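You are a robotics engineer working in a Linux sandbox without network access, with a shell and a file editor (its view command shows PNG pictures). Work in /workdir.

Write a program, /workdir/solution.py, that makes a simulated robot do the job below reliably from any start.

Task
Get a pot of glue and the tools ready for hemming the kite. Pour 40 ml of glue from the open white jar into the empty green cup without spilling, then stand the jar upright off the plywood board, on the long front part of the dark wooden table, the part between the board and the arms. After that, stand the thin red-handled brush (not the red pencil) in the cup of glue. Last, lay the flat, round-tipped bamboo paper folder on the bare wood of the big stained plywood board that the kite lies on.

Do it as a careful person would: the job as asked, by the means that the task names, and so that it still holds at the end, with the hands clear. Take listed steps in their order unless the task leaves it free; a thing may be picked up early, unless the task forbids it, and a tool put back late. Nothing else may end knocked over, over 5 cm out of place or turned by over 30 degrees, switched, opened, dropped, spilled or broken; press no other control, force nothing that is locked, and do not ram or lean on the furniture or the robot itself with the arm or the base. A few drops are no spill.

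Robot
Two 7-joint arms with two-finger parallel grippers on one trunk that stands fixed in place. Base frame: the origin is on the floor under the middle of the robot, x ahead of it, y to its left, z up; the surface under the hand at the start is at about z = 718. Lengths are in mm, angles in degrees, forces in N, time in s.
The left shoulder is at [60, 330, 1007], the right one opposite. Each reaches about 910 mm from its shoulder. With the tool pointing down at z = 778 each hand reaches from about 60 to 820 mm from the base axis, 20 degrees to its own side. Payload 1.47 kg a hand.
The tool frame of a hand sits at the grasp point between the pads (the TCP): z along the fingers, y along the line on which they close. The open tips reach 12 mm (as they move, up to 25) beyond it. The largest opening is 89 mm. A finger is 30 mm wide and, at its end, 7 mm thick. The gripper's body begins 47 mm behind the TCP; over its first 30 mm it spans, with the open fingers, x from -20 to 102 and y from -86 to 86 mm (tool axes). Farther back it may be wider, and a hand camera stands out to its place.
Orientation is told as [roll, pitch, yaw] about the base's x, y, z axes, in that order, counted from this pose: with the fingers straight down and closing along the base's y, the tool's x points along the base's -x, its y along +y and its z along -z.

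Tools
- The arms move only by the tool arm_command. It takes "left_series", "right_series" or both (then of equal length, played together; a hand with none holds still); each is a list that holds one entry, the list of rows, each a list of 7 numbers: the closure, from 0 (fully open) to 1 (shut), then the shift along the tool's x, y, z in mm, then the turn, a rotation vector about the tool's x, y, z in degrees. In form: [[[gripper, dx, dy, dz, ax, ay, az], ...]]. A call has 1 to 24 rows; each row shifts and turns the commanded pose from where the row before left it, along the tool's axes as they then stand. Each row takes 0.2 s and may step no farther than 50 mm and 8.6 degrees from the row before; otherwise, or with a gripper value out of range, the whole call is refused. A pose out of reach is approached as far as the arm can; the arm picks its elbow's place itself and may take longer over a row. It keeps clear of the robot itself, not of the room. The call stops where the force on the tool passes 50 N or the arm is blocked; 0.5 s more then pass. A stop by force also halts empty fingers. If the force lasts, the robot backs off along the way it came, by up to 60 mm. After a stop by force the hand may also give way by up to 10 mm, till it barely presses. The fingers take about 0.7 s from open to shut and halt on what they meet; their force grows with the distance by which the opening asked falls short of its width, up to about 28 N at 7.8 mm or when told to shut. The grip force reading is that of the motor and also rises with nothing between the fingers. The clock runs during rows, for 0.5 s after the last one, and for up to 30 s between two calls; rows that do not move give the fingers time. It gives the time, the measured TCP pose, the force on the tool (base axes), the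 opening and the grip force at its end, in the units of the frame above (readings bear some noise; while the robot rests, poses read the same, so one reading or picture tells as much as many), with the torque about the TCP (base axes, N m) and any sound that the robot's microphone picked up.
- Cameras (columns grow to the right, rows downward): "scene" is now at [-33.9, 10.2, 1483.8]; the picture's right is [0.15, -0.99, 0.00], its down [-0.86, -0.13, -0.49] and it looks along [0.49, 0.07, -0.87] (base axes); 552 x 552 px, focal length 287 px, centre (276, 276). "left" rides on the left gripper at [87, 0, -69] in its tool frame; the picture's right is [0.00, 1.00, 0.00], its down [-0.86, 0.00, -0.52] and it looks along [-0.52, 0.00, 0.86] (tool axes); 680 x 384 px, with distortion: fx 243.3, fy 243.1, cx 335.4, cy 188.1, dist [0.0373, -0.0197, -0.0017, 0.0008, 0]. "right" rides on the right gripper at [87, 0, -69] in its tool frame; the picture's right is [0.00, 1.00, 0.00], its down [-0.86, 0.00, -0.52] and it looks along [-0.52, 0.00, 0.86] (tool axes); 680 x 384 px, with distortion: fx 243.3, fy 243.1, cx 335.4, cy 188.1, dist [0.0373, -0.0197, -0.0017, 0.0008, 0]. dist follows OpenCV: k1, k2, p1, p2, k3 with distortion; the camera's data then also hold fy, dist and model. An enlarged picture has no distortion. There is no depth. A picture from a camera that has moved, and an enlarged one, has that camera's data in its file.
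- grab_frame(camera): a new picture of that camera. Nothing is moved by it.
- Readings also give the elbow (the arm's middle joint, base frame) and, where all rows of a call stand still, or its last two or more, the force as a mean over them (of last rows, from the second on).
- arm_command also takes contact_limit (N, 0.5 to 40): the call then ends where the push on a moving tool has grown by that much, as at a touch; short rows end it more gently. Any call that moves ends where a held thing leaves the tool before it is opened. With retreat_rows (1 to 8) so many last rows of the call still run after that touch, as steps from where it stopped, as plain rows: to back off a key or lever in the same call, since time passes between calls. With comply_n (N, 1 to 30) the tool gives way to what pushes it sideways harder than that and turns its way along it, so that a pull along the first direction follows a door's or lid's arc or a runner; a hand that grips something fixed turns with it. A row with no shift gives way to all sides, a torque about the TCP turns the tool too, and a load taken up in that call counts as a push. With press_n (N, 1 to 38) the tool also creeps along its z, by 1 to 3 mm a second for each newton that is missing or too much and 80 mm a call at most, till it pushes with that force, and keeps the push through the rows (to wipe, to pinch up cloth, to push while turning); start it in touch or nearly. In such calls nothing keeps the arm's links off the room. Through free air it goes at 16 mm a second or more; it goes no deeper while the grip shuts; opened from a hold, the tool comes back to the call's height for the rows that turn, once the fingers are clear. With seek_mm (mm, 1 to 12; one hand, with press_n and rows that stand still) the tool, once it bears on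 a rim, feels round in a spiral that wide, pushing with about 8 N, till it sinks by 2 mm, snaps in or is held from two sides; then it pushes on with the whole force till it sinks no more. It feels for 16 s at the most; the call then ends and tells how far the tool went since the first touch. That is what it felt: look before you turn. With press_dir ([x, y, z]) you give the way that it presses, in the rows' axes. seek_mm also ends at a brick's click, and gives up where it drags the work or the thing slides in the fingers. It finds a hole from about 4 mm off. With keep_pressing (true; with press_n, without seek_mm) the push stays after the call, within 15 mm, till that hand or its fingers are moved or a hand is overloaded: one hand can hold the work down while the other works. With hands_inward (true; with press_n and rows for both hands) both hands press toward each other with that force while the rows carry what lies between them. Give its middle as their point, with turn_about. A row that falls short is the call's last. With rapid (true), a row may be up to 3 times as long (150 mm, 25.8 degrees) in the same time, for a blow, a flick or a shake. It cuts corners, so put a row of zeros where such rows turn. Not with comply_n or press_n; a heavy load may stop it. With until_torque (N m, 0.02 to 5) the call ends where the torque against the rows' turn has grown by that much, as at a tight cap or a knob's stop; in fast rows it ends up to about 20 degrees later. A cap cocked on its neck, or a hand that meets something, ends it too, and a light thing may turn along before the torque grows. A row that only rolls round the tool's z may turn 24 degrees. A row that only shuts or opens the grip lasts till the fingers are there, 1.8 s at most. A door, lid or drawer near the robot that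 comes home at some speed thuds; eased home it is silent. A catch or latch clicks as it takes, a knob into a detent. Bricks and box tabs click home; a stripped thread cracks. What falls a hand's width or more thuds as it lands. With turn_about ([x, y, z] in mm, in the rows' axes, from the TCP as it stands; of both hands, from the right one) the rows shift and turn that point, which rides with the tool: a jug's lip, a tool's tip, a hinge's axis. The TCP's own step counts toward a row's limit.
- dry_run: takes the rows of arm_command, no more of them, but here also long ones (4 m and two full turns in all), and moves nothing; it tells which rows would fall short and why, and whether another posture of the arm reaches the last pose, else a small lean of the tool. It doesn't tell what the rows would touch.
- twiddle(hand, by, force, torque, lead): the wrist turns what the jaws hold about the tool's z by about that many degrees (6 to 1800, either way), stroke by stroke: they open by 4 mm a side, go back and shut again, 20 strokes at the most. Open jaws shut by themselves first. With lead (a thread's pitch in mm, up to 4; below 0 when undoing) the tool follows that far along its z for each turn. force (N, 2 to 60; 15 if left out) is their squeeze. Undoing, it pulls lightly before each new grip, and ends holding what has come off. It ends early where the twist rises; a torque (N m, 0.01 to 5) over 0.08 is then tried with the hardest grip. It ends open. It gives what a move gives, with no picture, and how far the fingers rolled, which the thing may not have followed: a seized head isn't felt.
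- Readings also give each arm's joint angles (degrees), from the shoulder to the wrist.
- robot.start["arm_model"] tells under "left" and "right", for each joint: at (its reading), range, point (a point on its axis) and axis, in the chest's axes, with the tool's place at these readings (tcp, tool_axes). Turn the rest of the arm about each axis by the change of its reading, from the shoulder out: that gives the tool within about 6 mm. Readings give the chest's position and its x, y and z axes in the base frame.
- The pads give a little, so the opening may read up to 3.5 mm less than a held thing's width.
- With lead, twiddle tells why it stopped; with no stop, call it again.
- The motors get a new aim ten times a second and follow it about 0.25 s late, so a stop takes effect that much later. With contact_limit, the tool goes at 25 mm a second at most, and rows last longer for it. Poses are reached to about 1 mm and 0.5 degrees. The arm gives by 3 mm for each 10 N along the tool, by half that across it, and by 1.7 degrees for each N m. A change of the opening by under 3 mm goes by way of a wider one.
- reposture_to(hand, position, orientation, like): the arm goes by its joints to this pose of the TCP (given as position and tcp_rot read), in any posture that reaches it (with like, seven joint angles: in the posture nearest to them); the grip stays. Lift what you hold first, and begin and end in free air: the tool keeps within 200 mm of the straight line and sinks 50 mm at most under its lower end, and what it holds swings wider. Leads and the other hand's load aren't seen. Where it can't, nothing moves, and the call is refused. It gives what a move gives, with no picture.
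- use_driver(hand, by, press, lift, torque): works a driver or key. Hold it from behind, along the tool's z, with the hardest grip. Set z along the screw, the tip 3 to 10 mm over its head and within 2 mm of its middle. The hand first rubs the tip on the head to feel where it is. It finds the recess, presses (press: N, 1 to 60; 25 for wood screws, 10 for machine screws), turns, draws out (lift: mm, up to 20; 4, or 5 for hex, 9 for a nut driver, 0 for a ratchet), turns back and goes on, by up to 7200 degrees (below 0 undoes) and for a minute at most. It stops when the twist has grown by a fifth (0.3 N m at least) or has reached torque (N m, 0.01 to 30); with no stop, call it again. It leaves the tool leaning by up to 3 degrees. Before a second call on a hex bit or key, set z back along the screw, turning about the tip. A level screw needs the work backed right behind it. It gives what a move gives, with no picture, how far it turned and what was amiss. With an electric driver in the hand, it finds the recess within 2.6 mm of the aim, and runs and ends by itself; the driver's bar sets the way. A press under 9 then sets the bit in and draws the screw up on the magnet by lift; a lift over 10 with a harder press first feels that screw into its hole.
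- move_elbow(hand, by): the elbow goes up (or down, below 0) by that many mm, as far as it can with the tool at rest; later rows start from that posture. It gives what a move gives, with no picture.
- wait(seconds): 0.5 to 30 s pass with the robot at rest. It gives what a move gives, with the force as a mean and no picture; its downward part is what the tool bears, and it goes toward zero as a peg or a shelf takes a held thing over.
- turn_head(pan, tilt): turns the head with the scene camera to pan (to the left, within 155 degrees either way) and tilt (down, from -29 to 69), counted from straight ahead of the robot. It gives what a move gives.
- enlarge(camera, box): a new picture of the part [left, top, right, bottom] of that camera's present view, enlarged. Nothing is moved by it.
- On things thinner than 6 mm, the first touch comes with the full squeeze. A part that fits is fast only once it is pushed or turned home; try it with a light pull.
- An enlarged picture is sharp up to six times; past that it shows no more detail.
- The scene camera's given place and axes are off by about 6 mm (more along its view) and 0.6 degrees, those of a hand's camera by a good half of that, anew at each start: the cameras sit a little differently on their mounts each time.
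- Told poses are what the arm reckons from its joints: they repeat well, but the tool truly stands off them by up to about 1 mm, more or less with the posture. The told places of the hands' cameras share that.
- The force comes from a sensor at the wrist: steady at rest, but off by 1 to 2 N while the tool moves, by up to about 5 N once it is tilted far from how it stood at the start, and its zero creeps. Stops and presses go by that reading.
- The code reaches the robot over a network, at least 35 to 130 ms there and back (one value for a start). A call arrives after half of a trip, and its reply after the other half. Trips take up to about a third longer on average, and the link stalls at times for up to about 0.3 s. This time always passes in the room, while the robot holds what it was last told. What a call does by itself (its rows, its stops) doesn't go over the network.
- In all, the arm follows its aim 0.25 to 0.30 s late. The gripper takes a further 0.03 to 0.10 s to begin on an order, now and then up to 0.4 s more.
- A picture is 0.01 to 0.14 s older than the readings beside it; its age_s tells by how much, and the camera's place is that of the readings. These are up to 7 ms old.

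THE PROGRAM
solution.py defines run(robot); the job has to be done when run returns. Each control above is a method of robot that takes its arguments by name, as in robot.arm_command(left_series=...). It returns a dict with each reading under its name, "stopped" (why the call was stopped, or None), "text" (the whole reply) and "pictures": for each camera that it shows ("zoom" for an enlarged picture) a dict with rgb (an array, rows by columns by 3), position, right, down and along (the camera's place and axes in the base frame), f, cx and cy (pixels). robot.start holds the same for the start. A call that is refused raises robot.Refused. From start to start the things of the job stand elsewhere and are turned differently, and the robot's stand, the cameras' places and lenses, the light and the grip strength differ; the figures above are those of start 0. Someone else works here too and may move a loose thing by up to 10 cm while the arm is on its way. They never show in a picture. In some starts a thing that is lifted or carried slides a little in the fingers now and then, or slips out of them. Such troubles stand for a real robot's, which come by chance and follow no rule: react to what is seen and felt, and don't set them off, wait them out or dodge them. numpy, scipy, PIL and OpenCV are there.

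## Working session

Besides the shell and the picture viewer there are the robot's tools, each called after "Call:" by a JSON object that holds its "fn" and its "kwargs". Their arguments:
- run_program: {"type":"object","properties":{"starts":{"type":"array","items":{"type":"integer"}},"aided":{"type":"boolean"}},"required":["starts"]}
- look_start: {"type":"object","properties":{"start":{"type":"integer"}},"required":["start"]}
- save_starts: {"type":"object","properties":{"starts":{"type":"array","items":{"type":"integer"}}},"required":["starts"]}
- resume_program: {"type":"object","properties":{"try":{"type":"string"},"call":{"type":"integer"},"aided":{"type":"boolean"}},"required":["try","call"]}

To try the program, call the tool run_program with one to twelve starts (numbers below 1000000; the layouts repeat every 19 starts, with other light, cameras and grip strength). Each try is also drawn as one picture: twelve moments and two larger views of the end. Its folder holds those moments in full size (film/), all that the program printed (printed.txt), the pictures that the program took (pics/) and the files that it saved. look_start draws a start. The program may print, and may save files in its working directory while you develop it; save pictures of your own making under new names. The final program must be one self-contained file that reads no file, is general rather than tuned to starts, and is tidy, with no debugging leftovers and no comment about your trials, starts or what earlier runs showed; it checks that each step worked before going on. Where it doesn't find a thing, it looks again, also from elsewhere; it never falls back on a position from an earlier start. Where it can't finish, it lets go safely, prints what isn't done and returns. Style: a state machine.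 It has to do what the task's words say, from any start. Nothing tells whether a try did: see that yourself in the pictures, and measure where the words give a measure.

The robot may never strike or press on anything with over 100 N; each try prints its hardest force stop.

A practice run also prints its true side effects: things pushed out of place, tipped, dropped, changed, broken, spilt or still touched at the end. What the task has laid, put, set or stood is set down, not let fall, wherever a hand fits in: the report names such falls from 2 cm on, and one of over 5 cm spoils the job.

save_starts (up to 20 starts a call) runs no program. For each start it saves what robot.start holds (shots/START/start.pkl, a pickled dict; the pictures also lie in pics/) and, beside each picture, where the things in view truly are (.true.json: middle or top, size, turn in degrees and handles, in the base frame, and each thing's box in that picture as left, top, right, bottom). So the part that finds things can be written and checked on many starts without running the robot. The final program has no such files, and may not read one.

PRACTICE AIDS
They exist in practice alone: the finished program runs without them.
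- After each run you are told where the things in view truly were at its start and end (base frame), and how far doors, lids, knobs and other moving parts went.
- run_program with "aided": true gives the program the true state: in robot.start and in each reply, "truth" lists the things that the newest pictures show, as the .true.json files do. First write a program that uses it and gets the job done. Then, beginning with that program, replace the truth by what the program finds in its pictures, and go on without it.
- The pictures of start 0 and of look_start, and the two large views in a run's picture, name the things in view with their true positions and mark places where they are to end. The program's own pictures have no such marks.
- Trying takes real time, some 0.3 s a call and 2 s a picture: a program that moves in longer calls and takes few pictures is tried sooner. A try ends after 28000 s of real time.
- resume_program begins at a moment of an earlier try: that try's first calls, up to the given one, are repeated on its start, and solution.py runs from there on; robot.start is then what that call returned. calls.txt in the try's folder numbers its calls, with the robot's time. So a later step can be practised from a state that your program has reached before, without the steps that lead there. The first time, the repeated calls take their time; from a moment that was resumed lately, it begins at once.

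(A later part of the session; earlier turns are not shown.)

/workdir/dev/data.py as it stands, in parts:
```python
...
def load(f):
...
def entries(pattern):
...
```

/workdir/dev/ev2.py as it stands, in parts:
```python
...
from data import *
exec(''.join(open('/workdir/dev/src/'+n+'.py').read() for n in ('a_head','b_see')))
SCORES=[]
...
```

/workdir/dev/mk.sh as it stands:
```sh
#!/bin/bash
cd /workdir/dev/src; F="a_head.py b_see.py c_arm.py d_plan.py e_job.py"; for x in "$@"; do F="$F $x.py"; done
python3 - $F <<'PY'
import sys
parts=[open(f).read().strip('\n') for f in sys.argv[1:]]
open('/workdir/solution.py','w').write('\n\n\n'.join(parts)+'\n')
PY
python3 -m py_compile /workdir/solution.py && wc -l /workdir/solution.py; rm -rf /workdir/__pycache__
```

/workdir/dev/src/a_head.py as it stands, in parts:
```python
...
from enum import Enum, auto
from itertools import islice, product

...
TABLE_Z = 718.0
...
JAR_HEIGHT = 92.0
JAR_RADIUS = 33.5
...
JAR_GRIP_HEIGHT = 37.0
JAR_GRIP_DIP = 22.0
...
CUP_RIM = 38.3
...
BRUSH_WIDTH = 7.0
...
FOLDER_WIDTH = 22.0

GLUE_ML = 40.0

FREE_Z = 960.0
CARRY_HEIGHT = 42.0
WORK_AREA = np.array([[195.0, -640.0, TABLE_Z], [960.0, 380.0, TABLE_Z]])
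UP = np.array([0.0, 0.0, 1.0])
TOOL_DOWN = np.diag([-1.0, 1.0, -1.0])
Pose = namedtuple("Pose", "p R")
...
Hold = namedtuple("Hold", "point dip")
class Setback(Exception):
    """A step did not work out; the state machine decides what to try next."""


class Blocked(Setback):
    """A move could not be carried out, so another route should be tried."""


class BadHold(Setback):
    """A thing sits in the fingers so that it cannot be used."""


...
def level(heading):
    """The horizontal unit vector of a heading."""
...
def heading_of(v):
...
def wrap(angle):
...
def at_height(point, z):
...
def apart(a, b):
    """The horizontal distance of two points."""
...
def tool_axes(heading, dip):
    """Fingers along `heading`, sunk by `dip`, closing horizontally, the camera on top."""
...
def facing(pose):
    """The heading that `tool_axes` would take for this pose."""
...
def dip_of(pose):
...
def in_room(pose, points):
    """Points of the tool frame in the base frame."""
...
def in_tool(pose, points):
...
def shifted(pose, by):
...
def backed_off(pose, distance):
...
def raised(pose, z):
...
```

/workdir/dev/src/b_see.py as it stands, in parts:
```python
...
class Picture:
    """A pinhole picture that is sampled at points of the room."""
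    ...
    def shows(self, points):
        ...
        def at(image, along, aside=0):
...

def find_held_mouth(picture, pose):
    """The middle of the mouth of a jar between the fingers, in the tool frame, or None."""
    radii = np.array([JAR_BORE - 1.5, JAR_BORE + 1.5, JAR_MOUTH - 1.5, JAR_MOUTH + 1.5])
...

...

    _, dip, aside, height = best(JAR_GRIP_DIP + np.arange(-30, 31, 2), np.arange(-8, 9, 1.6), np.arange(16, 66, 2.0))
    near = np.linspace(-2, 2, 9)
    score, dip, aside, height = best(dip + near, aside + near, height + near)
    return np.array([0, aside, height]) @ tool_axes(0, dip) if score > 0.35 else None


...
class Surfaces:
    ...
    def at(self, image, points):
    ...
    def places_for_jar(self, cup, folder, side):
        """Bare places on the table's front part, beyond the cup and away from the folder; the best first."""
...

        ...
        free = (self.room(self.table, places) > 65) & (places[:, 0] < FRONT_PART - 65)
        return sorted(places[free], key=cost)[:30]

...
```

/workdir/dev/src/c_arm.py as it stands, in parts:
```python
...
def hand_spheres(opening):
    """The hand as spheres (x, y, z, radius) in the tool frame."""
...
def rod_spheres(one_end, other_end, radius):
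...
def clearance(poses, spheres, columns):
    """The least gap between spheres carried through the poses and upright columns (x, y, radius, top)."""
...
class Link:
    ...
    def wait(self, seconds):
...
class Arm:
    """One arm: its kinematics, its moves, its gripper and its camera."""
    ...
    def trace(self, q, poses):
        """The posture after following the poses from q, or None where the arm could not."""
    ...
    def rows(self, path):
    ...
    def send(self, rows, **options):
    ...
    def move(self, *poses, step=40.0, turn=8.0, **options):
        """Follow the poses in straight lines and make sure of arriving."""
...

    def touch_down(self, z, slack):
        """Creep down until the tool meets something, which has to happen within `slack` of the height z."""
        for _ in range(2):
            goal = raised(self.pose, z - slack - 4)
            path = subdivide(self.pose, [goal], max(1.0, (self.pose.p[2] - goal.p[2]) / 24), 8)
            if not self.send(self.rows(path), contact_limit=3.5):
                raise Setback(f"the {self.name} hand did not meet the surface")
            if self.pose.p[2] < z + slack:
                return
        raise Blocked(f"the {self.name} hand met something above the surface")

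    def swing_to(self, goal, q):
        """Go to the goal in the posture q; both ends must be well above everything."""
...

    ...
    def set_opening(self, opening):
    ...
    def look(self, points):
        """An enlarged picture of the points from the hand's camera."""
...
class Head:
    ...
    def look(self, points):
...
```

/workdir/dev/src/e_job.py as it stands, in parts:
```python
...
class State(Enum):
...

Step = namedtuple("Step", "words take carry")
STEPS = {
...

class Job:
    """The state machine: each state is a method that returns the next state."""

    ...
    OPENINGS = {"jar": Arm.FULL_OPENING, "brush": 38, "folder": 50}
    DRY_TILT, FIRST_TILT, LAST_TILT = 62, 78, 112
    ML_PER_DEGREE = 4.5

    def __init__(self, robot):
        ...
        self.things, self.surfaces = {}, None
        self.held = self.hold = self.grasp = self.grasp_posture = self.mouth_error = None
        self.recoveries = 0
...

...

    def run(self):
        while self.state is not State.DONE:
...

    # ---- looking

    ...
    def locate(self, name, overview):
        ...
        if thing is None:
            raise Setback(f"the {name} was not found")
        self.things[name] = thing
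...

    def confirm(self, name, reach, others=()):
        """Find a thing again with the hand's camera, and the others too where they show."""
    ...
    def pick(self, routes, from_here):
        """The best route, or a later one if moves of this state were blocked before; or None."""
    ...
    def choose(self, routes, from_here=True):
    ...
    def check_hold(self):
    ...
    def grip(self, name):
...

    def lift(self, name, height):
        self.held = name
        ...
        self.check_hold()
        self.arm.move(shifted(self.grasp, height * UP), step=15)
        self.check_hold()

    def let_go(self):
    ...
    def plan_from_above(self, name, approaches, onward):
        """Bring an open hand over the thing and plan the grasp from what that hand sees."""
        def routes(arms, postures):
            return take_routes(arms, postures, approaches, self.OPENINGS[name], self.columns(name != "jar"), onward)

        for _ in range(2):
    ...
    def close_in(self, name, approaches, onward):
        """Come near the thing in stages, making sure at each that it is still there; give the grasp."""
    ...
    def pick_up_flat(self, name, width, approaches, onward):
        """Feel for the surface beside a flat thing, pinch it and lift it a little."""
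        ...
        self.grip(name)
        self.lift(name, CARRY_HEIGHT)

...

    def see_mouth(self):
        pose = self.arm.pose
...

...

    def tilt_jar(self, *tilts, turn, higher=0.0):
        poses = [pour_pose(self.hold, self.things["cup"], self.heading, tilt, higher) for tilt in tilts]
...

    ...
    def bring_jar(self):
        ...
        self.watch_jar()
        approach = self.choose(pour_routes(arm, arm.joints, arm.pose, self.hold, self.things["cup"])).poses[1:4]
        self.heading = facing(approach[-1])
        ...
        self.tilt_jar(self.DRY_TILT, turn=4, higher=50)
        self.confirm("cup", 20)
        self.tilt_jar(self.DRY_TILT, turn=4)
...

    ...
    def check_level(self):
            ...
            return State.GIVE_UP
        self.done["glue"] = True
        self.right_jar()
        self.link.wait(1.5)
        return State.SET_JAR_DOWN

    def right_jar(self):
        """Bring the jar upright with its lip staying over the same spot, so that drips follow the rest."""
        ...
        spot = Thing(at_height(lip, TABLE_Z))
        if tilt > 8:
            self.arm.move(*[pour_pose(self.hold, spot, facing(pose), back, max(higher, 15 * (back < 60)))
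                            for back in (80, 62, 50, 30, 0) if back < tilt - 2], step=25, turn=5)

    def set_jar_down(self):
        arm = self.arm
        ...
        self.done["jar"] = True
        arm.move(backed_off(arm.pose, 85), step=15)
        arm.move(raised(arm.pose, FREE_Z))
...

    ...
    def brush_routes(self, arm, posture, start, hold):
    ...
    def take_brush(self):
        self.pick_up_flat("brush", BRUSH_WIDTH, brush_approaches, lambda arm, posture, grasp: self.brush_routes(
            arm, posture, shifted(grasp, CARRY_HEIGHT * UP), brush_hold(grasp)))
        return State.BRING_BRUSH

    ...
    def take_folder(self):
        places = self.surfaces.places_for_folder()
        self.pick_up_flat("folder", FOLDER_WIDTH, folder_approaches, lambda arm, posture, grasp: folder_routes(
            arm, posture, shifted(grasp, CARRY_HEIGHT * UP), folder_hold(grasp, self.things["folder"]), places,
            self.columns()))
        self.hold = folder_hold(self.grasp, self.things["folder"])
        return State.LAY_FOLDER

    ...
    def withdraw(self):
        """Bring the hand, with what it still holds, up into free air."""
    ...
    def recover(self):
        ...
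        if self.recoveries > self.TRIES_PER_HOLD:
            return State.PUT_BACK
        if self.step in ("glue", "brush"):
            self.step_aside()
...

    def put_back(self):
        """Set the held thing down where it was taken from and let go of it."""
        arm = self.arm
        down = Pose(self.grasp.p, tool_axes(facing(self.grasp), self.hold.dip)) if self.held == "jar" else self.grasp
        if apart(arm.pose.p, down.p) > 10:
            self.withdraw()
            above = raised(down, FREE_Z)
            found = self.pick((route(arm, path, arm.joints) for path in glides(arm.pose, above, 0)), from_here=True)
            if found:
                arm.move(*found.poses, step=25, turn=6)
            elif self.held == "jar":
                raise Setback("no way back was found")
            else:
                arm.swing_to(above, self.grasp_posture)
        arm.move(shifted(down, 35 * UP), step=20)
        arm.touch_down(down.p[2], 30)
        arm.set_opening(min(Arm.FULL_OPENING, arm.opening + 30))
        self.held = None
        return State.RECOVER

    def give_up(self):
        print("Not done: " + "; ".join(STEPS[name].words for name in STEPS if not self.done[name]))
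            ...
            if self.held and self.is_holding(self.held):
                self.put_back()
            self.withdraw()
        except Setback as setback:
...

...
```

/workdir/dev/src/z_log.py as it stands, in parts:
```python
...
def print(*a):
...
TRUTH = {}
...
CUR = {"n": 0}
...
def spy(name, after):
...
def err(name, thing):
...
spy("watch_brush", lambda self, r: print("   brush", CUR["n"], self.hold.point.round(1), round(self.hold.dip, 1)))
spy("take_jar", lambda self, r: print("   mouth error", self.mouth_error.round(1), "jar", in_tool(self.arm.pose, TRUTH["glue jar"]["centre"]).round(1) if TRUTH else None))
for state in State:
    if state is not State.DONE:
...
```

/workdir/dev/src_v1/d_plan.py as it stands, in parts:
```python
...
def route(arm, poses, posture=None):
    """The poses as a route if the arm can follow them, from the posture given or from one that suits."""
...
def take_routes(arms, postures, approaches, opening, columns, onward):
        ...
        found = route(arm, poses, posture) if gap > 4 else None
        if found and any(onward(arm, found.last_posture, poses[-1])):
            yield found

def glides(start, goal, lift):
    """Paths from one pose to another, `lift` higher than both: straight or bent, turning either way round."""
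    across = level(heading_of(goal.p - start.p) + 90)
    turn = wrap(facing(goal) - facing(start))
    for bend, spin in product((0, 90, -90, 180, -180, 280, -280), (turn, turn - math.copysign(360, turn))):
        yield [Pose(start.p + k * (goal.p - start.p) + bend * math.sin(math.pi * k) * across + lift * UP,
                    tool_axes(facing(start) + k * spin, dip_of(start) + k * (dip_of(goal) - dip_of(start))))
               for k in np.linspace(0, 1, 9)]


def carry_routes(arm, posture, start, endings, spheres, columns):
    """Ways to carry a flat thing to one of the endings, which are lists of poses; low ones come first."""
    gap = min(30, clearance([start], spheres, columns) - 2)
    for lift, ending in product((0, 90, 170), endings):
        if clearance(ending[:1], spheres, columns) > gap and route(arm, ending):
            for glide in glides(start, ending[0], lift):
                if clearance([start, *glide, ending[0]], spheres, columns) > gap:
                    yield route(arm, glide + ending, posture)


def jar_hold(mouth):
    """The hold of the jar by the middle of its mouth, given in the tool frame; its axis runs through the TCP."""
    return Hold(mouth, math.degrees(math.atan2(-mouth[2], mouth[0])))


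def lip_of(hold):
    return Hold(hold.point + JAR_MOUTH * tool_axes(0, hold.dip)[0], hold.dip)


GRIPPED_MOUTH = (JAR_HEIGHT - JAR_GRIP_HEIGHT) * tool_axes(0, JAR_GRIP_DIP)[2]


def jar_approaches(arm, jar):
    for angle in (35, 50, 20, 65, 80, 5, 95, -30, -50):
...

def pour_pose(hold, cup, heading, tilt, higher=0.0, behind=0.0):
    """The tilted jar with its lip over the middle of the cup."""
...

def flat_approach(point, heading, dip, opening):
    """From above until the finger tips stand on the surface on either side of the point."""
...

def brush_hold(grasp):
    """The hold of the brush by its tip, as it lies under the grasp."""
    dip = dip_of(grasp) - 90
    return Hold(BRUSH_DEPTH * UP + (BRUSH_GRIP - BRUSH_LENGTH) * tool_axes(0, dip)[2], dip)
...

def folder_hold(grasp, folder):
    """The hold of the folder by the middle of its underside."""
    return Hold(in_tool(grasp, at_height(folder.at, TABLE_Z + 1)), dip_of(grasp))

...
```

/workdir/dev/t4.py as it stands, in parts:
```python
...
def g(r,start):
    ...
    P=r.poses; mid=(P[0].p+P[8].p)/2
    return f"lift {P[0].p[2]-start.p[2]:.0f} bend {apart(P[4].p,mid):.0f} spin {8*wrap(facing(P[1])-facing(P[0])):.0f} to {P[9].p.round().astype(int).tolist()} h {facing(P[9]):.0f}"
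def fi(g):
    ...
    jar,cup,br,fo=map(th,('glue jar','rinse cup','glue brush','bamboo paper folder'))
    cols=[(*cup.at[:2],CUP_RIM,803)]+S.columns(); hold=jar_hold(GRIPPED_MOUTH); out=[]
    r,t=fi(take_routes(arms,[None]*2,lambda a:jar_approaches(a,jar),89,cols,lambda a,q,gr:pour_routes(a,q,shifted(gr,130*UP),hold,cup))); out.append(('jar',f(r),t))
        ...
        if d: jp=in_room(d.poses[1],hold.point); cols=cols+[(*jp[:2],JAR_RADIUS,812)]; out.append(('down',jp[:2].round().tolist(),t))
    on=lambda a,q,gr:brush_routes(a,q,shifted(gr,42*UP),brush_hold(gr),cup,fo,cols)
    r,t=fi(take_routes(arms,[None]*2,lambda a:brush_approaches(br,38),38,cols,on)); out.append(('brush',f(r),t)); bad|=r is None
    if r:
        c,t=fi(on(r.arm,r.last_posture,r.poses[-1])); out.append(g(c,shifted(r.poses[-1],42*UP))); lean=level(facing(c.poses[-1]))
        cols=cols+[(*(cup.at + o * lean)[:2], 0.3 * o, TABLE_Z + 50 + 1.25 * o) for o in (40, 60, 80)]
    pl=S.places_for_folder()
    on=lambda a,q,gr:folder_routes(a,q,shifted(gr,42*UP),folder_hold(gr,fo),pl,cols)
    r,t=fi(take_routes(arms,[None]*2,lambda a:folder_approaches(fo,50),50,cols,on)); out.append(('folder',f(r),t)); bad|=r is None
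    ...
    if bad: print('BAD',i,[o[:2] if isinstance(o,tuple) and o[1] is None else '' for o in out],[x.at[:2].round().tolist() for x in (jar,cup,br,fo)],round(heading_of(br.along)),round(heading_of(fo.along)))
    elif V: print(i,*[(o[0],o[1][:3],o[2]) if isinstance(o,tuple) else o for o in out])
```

```bash
cd /workdir; cat > dev/ed.py <<'E'
def sub(name, pairs):
    path='/workdir/dev/src/'+name+'.py'
    s=open(path).read()
    for a,b in pairs:
        if isinstance(a,tuple):
            i=s.index(a[0]); j=s.index(a[1],i+1); s=s[:i]+b+s[j:]
            continue
        assert s.count(a)==1,(path,a,s.count(a))
        s=s.replace(a,b)
    open(path,'w').write(s)
E
python3 - <<'E'
import sys; sys.path.insert(0,'dev')
from ed import sub
sub('a_head',[('''    """A step did not work out; the state machine decides what to try next."""
''','''    """A step did not work out; the state machine decides what to try next."""

    tries = 1


class Lost(Setback):
    """A thing shows in no view, which uses up many of the step's tries."""

    tries = 6
''')])
sub('b_see',[
('''    """The middle of the mouth of a jar between the fingers, in the tool frame, or None."""''','''    """The hold of a jar by the middle of its mouth, its axis running through the TCP; or None."""'''),
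('np.arange(16, 66, 2.0))','np.arange(4, 66, 2.0))'),
('return np.array([0, aside, height]) @ tool_axes(0, dip) if score > 0.35 else None','return Hold(np.array([0, aside, height]) @ tool_axes(0, dip), dip) if score > 0.35 else None'),
('def find_held_mouth','def find_held_jar'),
('return sorted(places[free], key=cost)[:30]','return sorted(places[free], key=cost)[:16]'),
])
sub('c_arm',[(('    def touch_down','    def swing_to'),'''    def touch_down(self, z, slack):
        """Creep down until the tool meets something, which has to happen within `slack` of the height z."""
        for _ in range(5):
            depths = np.arange(1.4, self.pose.p[2] - z + slack + 6, 1.4)[:24]
            met = self.send(self.rows(shifted(self.pose, -depth * UP) for depth in depths), contact_limit=3.5)
            if self.pose.p[2] < z - slack:
                raise Setback(f"the {self.name} hand did not meet the surface")
            if met and self.pose.p[2] < z + slack:
                return
        raise Blocked(f"the {self.name} hand met something above the surface")

''')])
sub('d_plan',[
(('def glides','def lip_of'),'''def glides(start, goal, lift):
    """Paths from one pose to another that arch up by `lift`: straight or bent, turning either way round."""
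    across = level(heading_of(goal.p - start.p) + 90)
    turn = wrap(facing(goal) - facing(start))
    shares = np.linspace(0, 1, 9)
    for bend, spin in product((0, 90, -90, 180, -180, 280, -280), (turn, turn - math.copysign(360, turn))):
        path = [Pose(start.p + k * (goal.p - start.p) + bend * bow * across + lift * math.sqrt(bow) * UP,
                     tool_axes(facing(start) + k * spin, dip_of(start) + k * (dip_of(goal) - dip_of(start))))
                for k, bow in zip(shares, np.sin(math.pi * shares))]
        if min(pose.p[0] for pose in path) > min(start.p[0], goal.p[0], WORK_AREA[0, 0]) - 5:
            yield path


def carry_routes(arm, posture, start, endings, spheres, columns):
    """Ways to carry a thing over the table to one of the endings, which are lists of poses; low ones come first."""
    room = clearance([start], spheres, columns) - 2

    @cache
    def is_usable(index):
        return clearance(endings[index][:1], spheres, columns) > min(30, room) and route(arm, endings[index])

    for lift, (index, ending) in product((0, 45, 100, 180), enumerate(endings)):
        if is_usable(index):
            for glide in glides(start, ending[0], lift):
                if clearance(glide, spheres, columns) > min(30, room):
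                    yield route(arm, glide + ending, posture)


'''),
(('GRIPPED_MOUTH =','def jar_approaches'),'''def jar_spheres(hold):
    axis = tool_axes(0, hold.dip)[2]
    jar = rod_spheres(hold.point - 25 * axis, hold.point - (JAR_HEIGHT - 18) * axis, JAR_RADIUS + 3)
    return np.vstack([hand_spheres(2 * JAR_RADIUS), jar])


JAR_HOLD = Hold((JAR_HEIGHT - JAR_GRIP_HEIGHT) * tool_axes(0, JAR_GRIP_DIP)[2], JAR_GRIP_DIP)


'''),
(('def pour_pose','def flat_approach'),'''def pour_pose(hold, cup, heading, tilt, higher=0.0):
    """The tilted jar with its lip over the middle of the cup."""
    lip = cup.at + (lip_height(tilt) + higher) * UP + 3 * level(heading)
    return held_pose(lip_of(hold), lip, heading, tilt)


POURING = ((DRY_TILT, 30), (DRY_TILT, 0), (80, 0), (95, 0), (108, 0))


def pour_routes(arm, posture, start, hold, cup, columns):
    """Upright and low to a lookout before the cup, and from there on to pouring."""
    endings = []
    for heading in (sideways(arm, cup.at, angle) for angle in (75, 90, 60, 105, 45)):
        lookout = held_pose(hold, cup.at - 150 * level(heading) + (JAR_HEIGHT + CARRY_HEIGHT) * UP, heading, 0)
        endings.append([lookout] + [pour_pose(hold, cup, heading, *stage) for stage in POURING])
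    return carry_routes(arm, posture, start, endings, jar_spheres(hold), columns)


def jar_down_routes(arm, hold, places, columns, room):
    """Ways to stand the jar on one of the places and to leave it with that much room around the open hand."""
    spheres, endings = hand_spheres(Arm.FULL_OPENING), []
    for place, heading in places:
        down = held_pose(hold, place + JAR_HEIGHT * UP, heading, 0)
        back = backed_off(down, 85)
        poses = [shifted(down, CARRY_HEIGHT * UP), down, back, raised(back, FREE_Z)]
        if clearance(poses, spheres, columns) > room:
            endings.append(poses)
    return carry_routes(arm, arm.joints, arm.pose, endings, jar_spheres(hold), columns)


'''),
])
sub('a_head',[('from itertools import islice, product','from functools import cache\nfrom itertools import chain, islice, product'),
('GLUE_ML = 40.0\n','GLUE_ML = 40.0\nDRY_TILT, FIRST_TILT, LAST_TILT = 62.0, 78.0, 112.0\nML_PER_DEGREE = 4.5\n')])
s=open('dev/src/e_job.py').read()
for n in ('DRY_TILT','FIRST_TILT','LAST_TILT','ML_PER_DEGREE'): s=s.replace('self.'+n,n)
open('dev/src/e_job.py','w').write(s)
sub('e_job',[
('''    DRY_TILT, FIRST_TILT, LAST_TILT = 62, 78, 112
    ML_PER_DEGREE = 4.5
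''',''),
(('Step = namedtuple','class Job'),'''Step = namedtuple("Step", "words take carry release")
STEPS = {
    "glue": Step("pour the glue into the cup", State.TAKE_JAR, State.BRING_JAR, State.SET_JAR_DOWN),
    "jar": Step("stand the jar on the table", State.TAKE_JAR, State.SET_JAR_DOWN, State.SET_JAR_DOWN),
    "brush": Step("stand the brush in the cup", State.TAKE_BRUSH, State.BRING_BRUSH, State.PUT_BACK),
    "folder": Step("lay the folder on the board", State.TAKE_FOLDER, State.LAY_FOLDER, State.PUT_BACK),
}


'''),
(('    def run(self):','    # ---- looking'),'''    def perform(self, state):
        return getattr(self, state.name.lower())()

    def run(self):
        while self.state is not State.DONE:
            if self.tries[self.step] > self.TRIES:
                self.state = State.GIVE_UP
            try:
                self.state = self.perform(self.state)
            except Setback as setback:
                print(f"{self.state.name}: {setback}")
                self.tries[self.step] += setback.tries
                self.blocks[self.state] += isinstance(setback, Blocked)
                self.state = STEPS[self.step].release if isinstance(setback, BadHold) else State.RECOVER

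'''),
('raise Setback(f"the {name} was not found")','raise Lost(f"the {name} was not found")'),
('''    def lift(self, name, height):''','''    def lift(self, name):'''),
('shifted(self.grasp, height * UP), step=15)','shifted(self.grasp, CARRY_HEIGHT * UP), step=15)'),
('self.lift(name, CARRY_HEIGHT)','self.lift(name)'),
(('    def see_mouth','    def tilt_jar'),'''    def see_jar(self):
        """How the jar sits in the fingers, allowing for the camera's error; or None."""
        pose = self.arm.pose
        picture = self.arm.look(in_room(pose, list(product((25, 65), (-42, 42), (-55, 25)))))
        return find_held_jar(picture, Pose(in_room(pose, self.lens_error), pose.R))

    def follow_jar(self):
        """Make sure that the jar is held and follow it if it has slid or turned; tell whether its mouth showed."""
        self.check_hold()
        hold = self.see_jar()
        if hold and np.linalg.norm(hold.point - self.hold.point) > 5.5:
            self.tilt -= 2 + max(0.0, hold.dip - self.hold.dip)
            self.hold = hold
        return hold is not None

    def watch_jar(self):
        """Make sure that the jar is held well enough for pouring."""
        if not self.follow_jar() or np.linalg.norm(self.hold.point - JAR_HOLD.point) > 12:
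            raise BadHold("the jar has slid in the fingers")

    def pour_routes(self, arm, posture, start):
        return pour_routes(arm, posture, start, self.hold, self.things["cup"], self.columns(with_jar=False))

    def take_jar(self):
        self.hold, self.lens_error = JAR_HOLD, np.zeros(3)
        grasp = self.close_in("jar", lambda arm: jar_approaches(arm, self.things["jar"]), self.pour_routes)
        self.arm.move(grasp, step=10, contact_limit=4)
        self.grip("jar")
        seen = self.see_jar()
        if seen is None or np.linalg.norm(seen.point - JAR_HOLD.point) > 15:
            raise Setback("the jar does not stand in the middle of the fingers")
        self.lens_error = seen.point - JAR_HOLD.point
        self.lift("jar")
        return STEPS[self.step].carry

'''),
('self.mouth_error = None','self.lens_error = None'),
(('''        approach = self.choose(pour_routes''','''        self.confirm("cup", 20)'''),'''        poses = self.choose(self.pour_routes(arm, arm.joints, arm.pose)).poses
        self.heading = facing(poses[-1])
        arm.move(*poses[:-len(POURING)], step=25, turn=7)
        self.watch_jar()
        self.confirm("cup", 120)
        self.tilt_jar(DRY_TILT, turn=5, higher=30)
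'''),
('''        self.done["glue"] = True
        self.right_jar()
        self.link.wait(1.5)
''','''        self.done["glue"] = True
'''),
('''                            for back in (80, 62, 50, 30, 0) if back < tilt - 2], step=25, turn=5)
''','''                            for back in (80, 62, 50, 30, 0) if back < tilt - 2], step=25, turn=5)
            self.link.wait(1.5)
'''),
('if tilt > 8:','if tilt > 25:'),
(('    def set_jar_down','        arm.move(backed_off(arm.pose, 85), step=15)'),'''    def jar_down_routes(self):
        """To the table's front part once the glue is poured; till then rather back to where the jar stood."""
        arm, columns = self.arm, self.columns(with_jar=False)
        spots = self.surfaces.places_for_jar(self.things["cup"], self.things["folder"], arm.side)
        places = [(spot, facing(arm.pose) + turn) for spot, turn in product(spots, (0, -25, 25, -50))]
        onward = jar_down_routes(arm, self.hold, places, columns, 35)
        back = jar_down_routes(arm, self.hold, [(self.things["jar"].at, facing(self.grasp))], columns, 0)
        return chain(onward, back) if self.done["glue"] else chain(back, onward)

    def set_jar_down(self):
        arm = self.arm
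        self.right_jar()
        self.follow_jar()
        *glide, down, _, _ = self.choose(self.jar_down_routes()).poses
        mouth = in_room(down, self.hold.point)
        arm.move(*glide, step=25, turn=6)
        is_known = self.follow_jar()
        down = held_pose(self.hold, mouth, facing(down), 0)
        if is_known:
            arm.move(shifted(down, 18 * UP), step=12, turn=4)
        arm.touch_down(down.p[2], 12 if is_known else CARRY_HEIGHT)
        self.check_hold()
        self.let_go()
        self.done["jar"] = self.done["glue"]
'''),
('''            return State.PUT_BACK
        if self.step in''','''            return STEPS[self.step].release
        if self.step in'''),
(('    def put_back','    def give_up'),'''    def put_back(self):
        """Lay the flat thing down where it was taken from and let go of it."""
        arm = self.arm
        if apart(arm.pose.p, self.grasp.p) > 10:
            self.withdraw()
            above = raised(self.grasp, FREE_Z)
            found = self.pick((route(arm, path, arm.joints) for path in glides(arm.pose, above, 0)), from_here=True)
            if found:
                arm.move(*found.poses, step=25, turn=6)
            else:
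                arm.swing_to(above, self.grasp_posture)
        arm.move(shifted(self.grasp, 35 * UP), step=20)
        arm.touch_down(self.grasp.p[2], 12)
        arm.set_opening(arm.opening + 30)
        self.held = None
        return State.RECOVER

'''),
('''                self.put_back()
            self.withdraw()''','''                self.perform(STEPS[self.step].release)
            self.withdraw()'''),
('''        def routes(arms, postures):
            return take_routes(arms, postures, approaches, self.OPENINGS[name], self.columns(name != "jar"), onward)
''','''        def routes(arms, postures):
            return take_routes(arms, postures, approaches, self.OPENINGS[name], self.columns(name != "jar"), onward)
'''),
('''        self.pick_up_flat("brush", BRUSH_WIDTH, brush_approaches, lambda arm, posture, grasp: self.brush_routes(
            arm, posture, shifted(grasp, CARRY_HEIGHT * UP), brush_hold(grasp)))
''','''        self.pick_up_flat("brush", BRUSH_WIDTH, brush_approaches,
                          lambda arm, posture, lifted: self.brush_routes(arm, posture, lifted, brush_hold(lifted)))
'''),
('''        self.pick_up_flat("folder", FOLDER_WIDTH, folder_approaches, lambda arm, posture, grasp: folder_routes(
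            arm, posture, shifted(grasp, CARRY_HEIGHT * UP), folder_hold(grasp, self.things["folder"]), places,
            self.columns()))
        self.hold = folder_hold(self.grasp, self.things["folder"])
''','''        self.pick_up_flat("folder", FOLDER_WIDTH, folder_approaches, lambda arm, posture, lifted: folder_routes(
            arm, posture, lifted, folder_hold(lifted, self.things["folder"]), places, self.columns()))
        self.hold = folder_hold(self.arm.pose, self.things["folder"])
'''),
])
sub('d_plan',[('any(onward(arm, found.last_posture, poses[-1]))','any(onward(arm, found.last_posture, shifted(poses[-1], CARRY_HEIGHT * UP)))'),
('''def folder_hold(grasp, folder):
    """The hold of the folder by the middle of its underside."""
    return Hold(in_tool(grasp, at_height(folder.at, TABLE_Z + 1)), dip_of(grasp))''','''def folder_hold(lifted, folder):
    """The hold of the folder by the middle of its underside, once it is lifted straight up."""
    return Hold(in_tool(lifted, at_height(folder.at, TABLE_Z + 1 + CARRY_HEIGHT)), dip_of(lifted))'''),
('''def brush_hold(grasp):
    """The hold of the brush by its tip, as it lies under the grasp."""
    dip = dip_of(grasp) - 90''','''def brush_hold(lifted):
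    """The hold of the brush by its tip, once it is lifted straight up."""
    dip = dip_of(lifted) - 90''')])
sub('z_log',[(('spy("take_jar"','for state in State'),'''spy("take_jar", lambda self, r: print("   lens error", self.lens_error.round(1)))
def after_jar(self, r):
    t = TRUTH.get("glue jar")
    print("   jar", CUR["n"], r and (r.point.round(1).tolist(), round(float(r.dip))), t and (in_tool(self.arm.pose, t["centre"]).round().tolist(), round(dip_of(self.arm.pose) - t["tilt"])))
spy("see_jar", after_jar)
''')])
E
python3 --version; sed -n 1,24p dev/ev2.py
```

```text
Python 3.13.15
import sys, time; sys.path.insert(0,'/workdir/dev')
from data import *
exec(''.join(open('/workdir/dev/src/'+n+'.py').read() for n in ('a_head','b_see')))
SCORES=[]
pat=sys.argv[2] if len(sys.argv)>2 else '01*'
def P(e): return Pose(np.array(e['p']),np.array(e['R']))
if sys.argv[1]=='mouth':
    last=None
    for e in entries(pat):
        if e['held']!='jar' or 'tag' in e or e['camera']=='scene': continue
        p=Picture(load(e['file'])); pose=P(e)
        if not p.shows(in_room(pose,[45,0,-48])): continue
        t0=time.time(); m=find_held_mouth(p,pose); T=time.time()-t0
        t=e['truth']['jar']; c=in_tool(pose,t['centre']); d=dip_of(pose)-t['tilt']
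        true=c+46*tool_axes(0,d)[2]
        if e['run']!=last: print('\n',e['run'][4:],end=': '); last=e['run']
        print(f"t{t['tilt']}", None if m is None else (m-true).round().astype(int), f'{SCORES[-1]:.2f}', end=' | ')
    print(T)
if sys.argv[1]=='brush':
    last=None
    for e in entries(pat):
        if e['held']!='brush' or e['camera']=='scene' or not e['truth']['brush']: continue
        p=Picture(load(e['file'])); pose=P(e)
        if not p.shows(in_room(pose,[-125,0,22])): continue
```

```bash
cd /workdir; cat > dev/j3.py <<'E'
import sys; sys.path.insert(0,'/workdir/dev')
from data import *
exec(''.join(open('/workdir/dev/src/'+n+'.py').read() for n in ('a_head','b_see')))
NOM=55*tool_axes(0,22)[2]
last=None
for e in entries(sys.argv[1]):
    if e['camera']!='scene' and e['truth']['jar'] and 50<e['opening']<73 and 'tag' not in e:
        pose=Pose(np.array(e['p']),np.array(e['R'])); t=e['truth']['jar']; p=Picture(load(e['file']))
        if not p.shows(in_room(pose,[45,0,-48])): continue
        c=in_tool(pose,t['centre']); d=dip_of(pose)-t['tilt']; true=c+46*tool_axes(0,d)[2]
        if e['state']=='TAKE_JAR':
            h=find_held_jar(p,pose); err=h.point-NOM; t0=true
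            print('\n',e['run'],'err',err.round(),end=': '); continue
        h=find_held_jar(p,Pose(in_room(pose,err),pose.R))
        if h is None: print(f"n{e['n']} None",end=' | '); continue
        m=np.linalg.norm(h.point-NOM); mt=np.linalg.norm(true-t0)
        print(f"{m:.0f}" if m<4 and mt<5 else f"[n{e['n']} {m:.0f}/{mt:.0f} d{h.dip:.0f}/{d:.0f}]",end=' ')
E
python3 dev/j3.py '01[2-4]*'; python3 dev/j3.py '010_start3[06]'
```

```text
 012_start0 err [ 3. -2.  2.]: 1 3 3 3 4 [n52 4/0 d24/22] [n70 4/1 d23/22] 4 2 2 
 012_start10 err [ 6.  0. -1.]: 1 2 2 3 [n34 5/3 d24/22] 4 3 2 1 1 
 012_start21 err [4. 0. 0.]: 2 1 0 2 3 2 [n70 4/1 d24/22] 1 1 1 
 012_start3 err [ 3. -0. -1.]: 1 2 2 2 3 4 4 2 1 2 
 013_start0 err [ 2. -2. -3.]: 1 1 1 1 2 2 2 3 3 3 0 1 2 
 013_start3 err [ 0. -0. -3.]: 2 1 1 1 2 2 2 2 2 2 2 0 0 1 
 014_start14 err [ 0. -0.  3.]: 1 1 2 3 3 2 3 3 3 4 3 4 3 [n77 4/5 d20/21] 3 
 014_start15 err [ 0.  3. -2.]: 1 1 2 2 2 2 3 2 2 2 1 4 [n65 4/3 d18/22] 4 
 014_start25 err [  3.  -3. -10.]: [n23 39/43 d13/21] [n26 38/44 d10/14] [n28 44/43 d22/26] [n29 44/44 d20/26] [n33 46/45 d22/30] [n34 45/45 d18/30] [n39 44/45 d12/30] [n43 52/45 d50/30] [n47 41/45 d49/30] n51 None | n55 None | [n63 41/45 d15/32] n71 None | [n78 43/45 d18/32] 
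 014_start3 err [ 2. -1. -5.]: 1 1 2 1 2 1 2 2 2 2 1 1 0 
 014_start30 err [0. 3. 0.]: 0 3 [n28 9/7 d29/26] [n29 8/7 d28/26] [n33 9/7 d30/26] [n34 9/7 d30/26] [n39 9/8 d30/26] [n43 9/7 d30/26] [n47 9/8 d30/26] [n54 8/8 d28/26] [n57 7/7 d28/26] [n59 7/7 d28/26] 
 014_start36 err [-0. -3.  6.]: 1 2 2 2 3 3 3 3 4 4 1 2 2 
 010_start30 err [-4.  2.  4.]: [n21 16/15 d22/22] [n23 18/15 d25/22] [n26 18/16 d26/23] [n28 18/17 d26/19] [n30 18/16 d26/19] 
 010_start36 err [-6. -3.  6.]: 
 010_start36 err [-7. -3.  6.]: [n43 17/15 d21/22] [n45 29/26 d36/29] [n46 30/26 d38/29] [n48 29/25 d36/28] [n50 27/25 d32/15] [n52 34/29 d40/12] [n64 30/26 d27/21] [n66 31/27 d31/21] [n78 29/27 d28/21] [n80 35/29 d40/19] [n92 35/30 d46/19] [n94 35/30 d46/19] 
```

```bash
cd /workdir; python3 - <<'E'
s=open('dev/t4.py').read()
i=s.index("    cols=[(*cup.at"); j=s.index("    on=lambda a,q,gr:brush_routes")
s=s[:i]+'''    cols=[(*cup.at[:2],CUP_RIM,803)]+S.columns(); hold=JAR_HOLD; out=[]
    on=lambda a,q,st:pour_routes(a,q,st,hold,cup,cols)
    r,t=fi(take_routes(arms,[None]*2,lambda a:jar_approaches(a,jar),89,cols,on)); out.append(('jar',f(r),t))
    bad=r is None
    if r:
        a=r.arm; st=shifted(r.poses[-1],42*UP); pr,t=fi(on(a,r.last_posture,st)); out.append(g(pr,st))
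        up=pour_pose(hold,cup,facing(pr.poses[-1]),0,15); q=a.trace(pr.last_posture,pr.poses[::-1][:4]+[up])
        if q is None: print('NOQ',i); continue
        L.readings[a.name+'_joint angles']=np.degrees(q); L.readings[a.name+'_position']=up.p; L.readings[a.name+'_tcp_rot']=Rotation.from_matrix(up.R@TOOL_DOWN).as_euler('xyz',degrees=True)
        S.table=S.table|(S.points[...,0]<540)&(S.points[...,0]>200)&(S.points[...,1]>-150)
        pls=[(s,facing(up)+tt) for s,tt in product(S.places_for_jar(cup,fo,a.side),(0,-25,25,-50))]
        d,t=fi(jar_down_routes(a,hold,pls,cols,35)); bad|=d is None
        b,tb=fi(jar_down_routes(a,hold,[(jar.at,facing(st))],cols,0)); out.append(('back',None if b is None else (1,),tb))
        if d: jp=in_room(d.poses[-3],hold.point); cols=cols+[(*jp[:2],JAR_RADIUS,812)]; out.append(('down',jp[:2].round().tolist(),t)); out.append(g(d,up))
'''+s[j:]
s=s.replace("brush_routes(a,q,shifted(gr,42*UP),brush_hold(gr)","brush_routes(a,q,gr,brush_hold(gr)").replace("folder_routes(a,q,shifted(gr,42*UP),","folder_routes(a,q,gr,").replace("on(r.arm,r.last_posture,r.poses[-1])","on(r.arm,r.last_posture,shifted(r.poses[-1],42*UP))")
s=s.replace('''f"lift {P[0].p[2]-start.p[2]:.0f} bend {apart(P[4].p,mid):.0f} spin {8*wrap(facing(P[1])-facing(P[0])):.0f} to {P[9].p.round().astype(int).tolist()} h {facing(P[9]):.0f}"''','''f"L{P[4].p[2]-mid[2]:.0f} B{apart(P[4].p,mid):.0f} S{8*wrap(facing(P[1])-facing(P[0])):.0f} h{facing(P[9]):.0f}"''')
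s=s.replace("(o[0],o[1][:3],o[2]) if","f'| {o[0]} {o[1] and o[1][:2]} {o[2]}s' if")
open('dev/t4.py','w').write(s)
E
dev/mk.sh z_log; time python3 dev/t4.py 0 0 v
```

```text
1627 /workdir/solution.py
0 | jar ('r', 63) 0.1s L0 B0 S52 h115 | back (1,) 0.1s | down [386.0, 254.0] 0.3s L45 B0 S-25 h90 | brush ('r', 96) 0.0s L0 B0 S14 h110 | folder ('r', -5) 0.1s L0 B0 S-85 h-90
1 | jar ('r', 55) 0.1s L0 B0 S52 h106 | back (1,) 0.1s | down [450.0, 190.0] 0.2s L45 B0 S25 h131 | brush ('r', -87) 0.1s L0 B0 S188 h101 | folder ('r', -176) 0.1s L0 B180 S-304 h-120
2 | jar ('r', 69) 0.1s L0 B0 S33 h102 | back (1,) 0.1s | down [482.0, 158.0] 0.6s L45 B90 S-25 h77 | brush ('r', -90) 0.1s L0 B0 S157 h67 | folder ('r', -82) 0.1s L0 B90 S-8 h-90
3 | jar ('r', 60) 0.1s L0 B0 S64 h124 | back (1,) 0.0s | down [290.0, 318.0] 0.3s L45 B0 S25 h149 | brush ('r', -102) 0.1s L0 B0 S251 h149 | folder ('r', -101) 0.1s L0 B0 S191 h90
4 | jar ('r', 60) 0.1s L0 B0 S52 h112 | back (1,) 0.1s | down [418.0, 254.0] 0.4s L45 B0 S-25 h87 | brush ('r', 95) 0.1s L0 B0 S12 h107 | folder ('r', -99) 0.1s L0 B0 S9 h-90
5 | jar ('r', 55) 0.1s L0 B0 S53 h108 | back (1,) 0.1s | down [482.0, 254.0] 1.2s L45 B0 S-25 h83 | brush ('r', 111) 0.1s L0 B0 S-8 h103 | folder ('r', -177) 0.1s L0 B90 S-273 h-90
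6 | jar ('r', 52) 0.1s L0 B0 S54 h106 | back (1,) 0.0s | down [450.0, 158.0] 0.2s L45 B0 S25 h131 | brush ('r', 97) 0.1s L0 B0 S4 h101 | folder ('r', -144) 0.1s L0 B0 S24 h-120
7 | jar ('r', 57) 0.1s L0 B0 S65 h122 | back (1,) 0.0s | down [290.0, 222.0] 0.4s L45 B0 S25 h147 | brush ('r', 140) 0.1s L0 B0 S-23 h117 | folder ('r', -37) 0.1s L0 B0 S-53 h-90
8 | jar ('r', 58) 0.1s L0 B0 S54 h112 | back (1,) 0.1s | down [418.0, 254.0] 0.3s L45 B0 S25 h137 | brush ('r', -89) 0.1s L0 B0 S196 h107 | folder ('r', -107) 0.1s L0 B0 S17 h-90
9 | jar ('r', 59) 0.1s L0 B0 S52 h112 | back (1,) 0.1s | down [418.0, 254.0] 0.4s L45 B0 S-25 h87 | brush ('r', -56) 0.1s L0 B0 S163 h107 | folder ('r', 10) 0.9s L0 B0 S80 h90
10 | jar ('r', 111) 0.0s L0 B0 S3 h114 | back (1,) 0.1s | down [418.0, 254.0] 0.3s L45 B0 S25 h139 | brush ('r', 72) 0.0s L0 B0 S37 h109 | folder ('l', -157) 0.6s L0 B90 S67 h-90
11 | jar ('r', 58) 0.1s L0 B0 S52 h110 | back (1,) 0.1s | down [450.0, 222.0] 0.4s L45 B0 S25 h135 | brush ('r', -112) 0.1s L0 B90 S217 h105 | folder ('r', -40) 0.1s L0 B0 S-50 h-90
12 | jar ('r', 58) 0.1s L0 B0 S51 h109 | back (1,) 0.1s | down [450.0, 222.0] 0.4s L45 B0 S-25 h84 | brush ('r', -101) 0.1s L0 B0 S205 h104 | folder ('r', 151) 0.1s L0 B0 S-61 h90
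13 | jar ('r', 55) 0.1s L0 B0 S53 h109 | back (1,) 0.1s | down [450.0, 222.0] 0.4s L45 B0 S25 h134 | brush ('r', 101) 0.1s L0 B0 S3 h104 | folder ('r', 57) 0.1s L0 B90 S33 h90
14 | jar ('r', 58) 0.1s L0 B0 S67 h125 | back (1,) 0.0s | down [258.0, 222.0] 0.6s L45 B0 S25 h150 | brush ('r', -99) 0.1s L0 B0 S219 h120 | folder ('l', 78) 5.5s L0 B0 S12 h90
15 | jar ('r', 55) 0.1s L0 B0 S52 h107 | back (1,) 0.1s | down [450.0, 190.0] 0.6s L45 B0 S-25 h82 | brush ('l', 100) 0.1s L0 B90 S-205 h-105 | folder ('r', 22) 0.1s L0 B90 S68 h90
16 | jar ('r', 57) 0.1s L0 B0 S66 h122 | back (1,) 0.0s | down [258.0, 190.0] 0.6s L45 B0 S25 h147 | brush ('r', -87) 0.1s L0 B0 S204 h117 | folder ('r', 21) 1.0s L0 B0 S39 h60
17 | jar ('r', 60) 0.1s L0 B0 S53 h114 | back (1,) 0.1s | down [418.0, 254.0] 0.3s L45 B0 S25 h139 | brush ('r', -77) 0.1s L0 B90 S186 h109 | folder ('r', 117) 0.1s L0 B0 S-27 h90
18 | jar ('r', 63) 0.1s L0 B0 S64 h127 | back (1,) 0.0s | down [290.0, 286.0] 0.3s L45 B0 S25 h152 | brush ('r', -88) 0.1s L0 B0 S210 h122 | folder ('r', 86) 0.1s L0 B0 S4 h90
real	0m27.781s
user	0m27.844s
sys	0m0.100s
```

```bash
cd /workdir; (for s in 1 2 3; do python3 dev/t4.py $s 100; done > /tmp/a.txt 2>&1 &  for s in 4 5 6; do python3 dev/t4.py $s 70; done > /tmp/b.txt 2>&1; wait); cat /tmp/a.txt; echo; cat /tmp/b.txt; python3 - <<'E'
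import json,glob,collections
names=collections.OrderedDict()
for f in glob.glob('/workdir/shots/0/**/*.true.json',recursive=True)+glob.glob('/workdir/shots/3/**/*.true.json',recursive=True):
    d=json.load(open(f))
    d=d if isinstance(d,list) else d.get('things',d)
    for t in d: names[t['name']]=(t.get('centre') or t.get('top'),t.get('size'))
for k,v in names.items(): print(k,v)
E
```

```text
BAD 0 [('jar', None), ('brush', None), '', ''] [[619.0, 13.0], [623.0, 29.0], [739.0, -170.0], [583.0, -158.0]] -84 -5
BAD 6 [('jar', None), '', '', '', ''] [[914.0, -128.0], [458.0, -180.0], [581.0, -101.0], [305.0, -260.0]] -83 -144
BAD 9 [('jar', None), '', '', '', ''] [[883.0, 25.0], [427.0, -1.0], [552.0, -266.0], [403.0, -192.0]] 124 -170
BAD 10 [('jar', None), '', '', '', ''] [[551.0, -78.0], [555.0, -60.0], [585.0, -323.0], [341.0, -156.0]] -108 -157
BAD 12 ['', '', '', '', '', ('brush', None), '', ''] [[719.0, 8.0], [588.0, -94.0], [604.0, -394.0], [461.0, -227.0]] 79 151
BAD 15 [('jar', None), ('brush', None), '', ''] [[802.0, 45.0], [655.0, -19.0], [621.0, -46.0], [261.0, -195.0]] -80 22
BAD 2 ['', '', '', '', '', ('brush', None), '', ''] [[712.0, 4.0], [509.0, -152.0], [602.0, -483.0], [524.0, -38.0]] 90 -82
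BAD 7 [('jar', None), '', '', '', ''] [[872.0, 25.0], [445.0, 56.0], [686.0, -249.0], [339.0, -285.0]] -40 -37
BAD 8 ['', '', '', '', '', ('brush', None), '', ''] [[726.0, -118.0], [559.0, -83.0], [597.0, -393.0], [358.0, -140.0]] 91 -107
BAD 12 [('jar', None), ('brush', None), '', ''] [[740.0, -13.0], [643.0, 21.0], [615.0, -398.0], [342.0, -103.0]] 79 151
BAD 13 [('jar', None), ('brush', None), '', ''] [[897.0, -114.0], [570.0, -112.0], [561.0, -152.0], [443.0, -101.0]] -79 57
BAD 15 ['', '', '', '', '', ('brush', None), '', ''] [[864.0, 34.0], [597.0, 68.0], [603.0, -28.0], [356.0, -32.0]] -80 22
BAD 16 ['', '', '', '', '', ('brush', None), '', ''] [[824.0, -54.0], [380.0, -124.0], [799.0, -358.0], [239.0, -231.0]] 93 -159
BAD 5 [('jar', None), '', '', '', ''] [[917.0, -53.0], [656.0, -29.0], [665.0, -273.0], [330.0, 122.0]] -69 -177
BAD 7 [('jar', None), '', '', '', ''] [[892.0, -18.0], [339.0, -101.0], [586.0, -273.0], [348.0, -165.0]] -40 -37
BAD 16 ['', '', '', '', '', ('brush', None), '', ''] [[813.0, -114.0], [357.0, 59.0], [777.0, -497.0], [383.0, -175.0]] 93 -159
BAD 18 ['', '', '', '', '', ('brush', None), '', ''] [[763.0, -62.0], [394.0, -27.0], [751.0, 46.0], [426.0, 9.0]] 92 86

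BAD 2 ['', '', '', '', '', ('brush', None), '', ''] [[776.0, -146.0], [497.0, -87.0], [751.0, -485.0], [396.0, -109.0]] 90 -82
BAD 10 [('jar', None), '', '', '', ''] [[589.0, -65.0], [504.0, -49.0], [693.0, -203.0], [279.0, -239.0]] -108 -157
BAD 15 ['', '', '', '', '', ('brush', None), '', ''] [[747.0, -54.0], [622.0, -42.0], [739.0, -7.0], [225.0, -54.0]] -80 22
BAD 16 ['', '', '', '', '', ('brush', None), '', ''] [[700.0, -0.0], [355.0, -103.0], [773.0, -372.0], [279.0, -218.0]] 93 -159
BAD 6 ['', '', '', '', '', '', ''] [[787.0, -167.0], [522.0, -132.0], [688.0, -6.0], [377.0, -402.0]] -83 -144
BAD 1 ['', '', '', '', '', ('brush', None), '', ''] [[791.0, -100.0], [463.0, -109.0], [595.0, -411.0], [307.0, -103.0]] 93 -176
BAD 2 ['', '', '', '', '', ('brush', None), '', ''] [[698.0, -158.0], [614.0, -19.0], [760.0, -423.0], [506.0, -176.0]] 90 -82
BAD 3 [('jar', None), '', '', '', ''] [[878.0, 24.0], [486.0, 71.0], [694.0, -275.0], [526.0, 25.0]] 78 -101
BAD 6 ['', '', '', '', '', ('brush', None), '', ''] [[821.0, -174.0], [406.0, -98.0], [733.0, -31.0], [369.0, -411.0]] -83 -144
glue jar ([808.0, 20.0, 766.0], [68.0, 67.0, 92.0])
rinse cup ([417.0, 80.0, 761.0], [78.0, 76.0, 85.0])
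bench front leaf ([375.0, 97.0, 718.0], [1190.0, 360.0])
glue brush ([661.0, -213.0, 723.0], [173.0, 13.0, 7.0])
bamboo paper folder ([511.0, 93.0, 721.0], [149.0, 22.0, 7.0])
plywood work board ([910.0, -180.0, 720.0], [640.0, 600.0])
paper offcut ([485.0, -358.0, 720.0], None)
line spool ([505.0, -428.0, 738.0], [42.0, 42.0, 40.0])
small open bag ([505.0, -428.0, 734.0], None)
paper scrap ([713.0, -67.0, 721.0], None)
```

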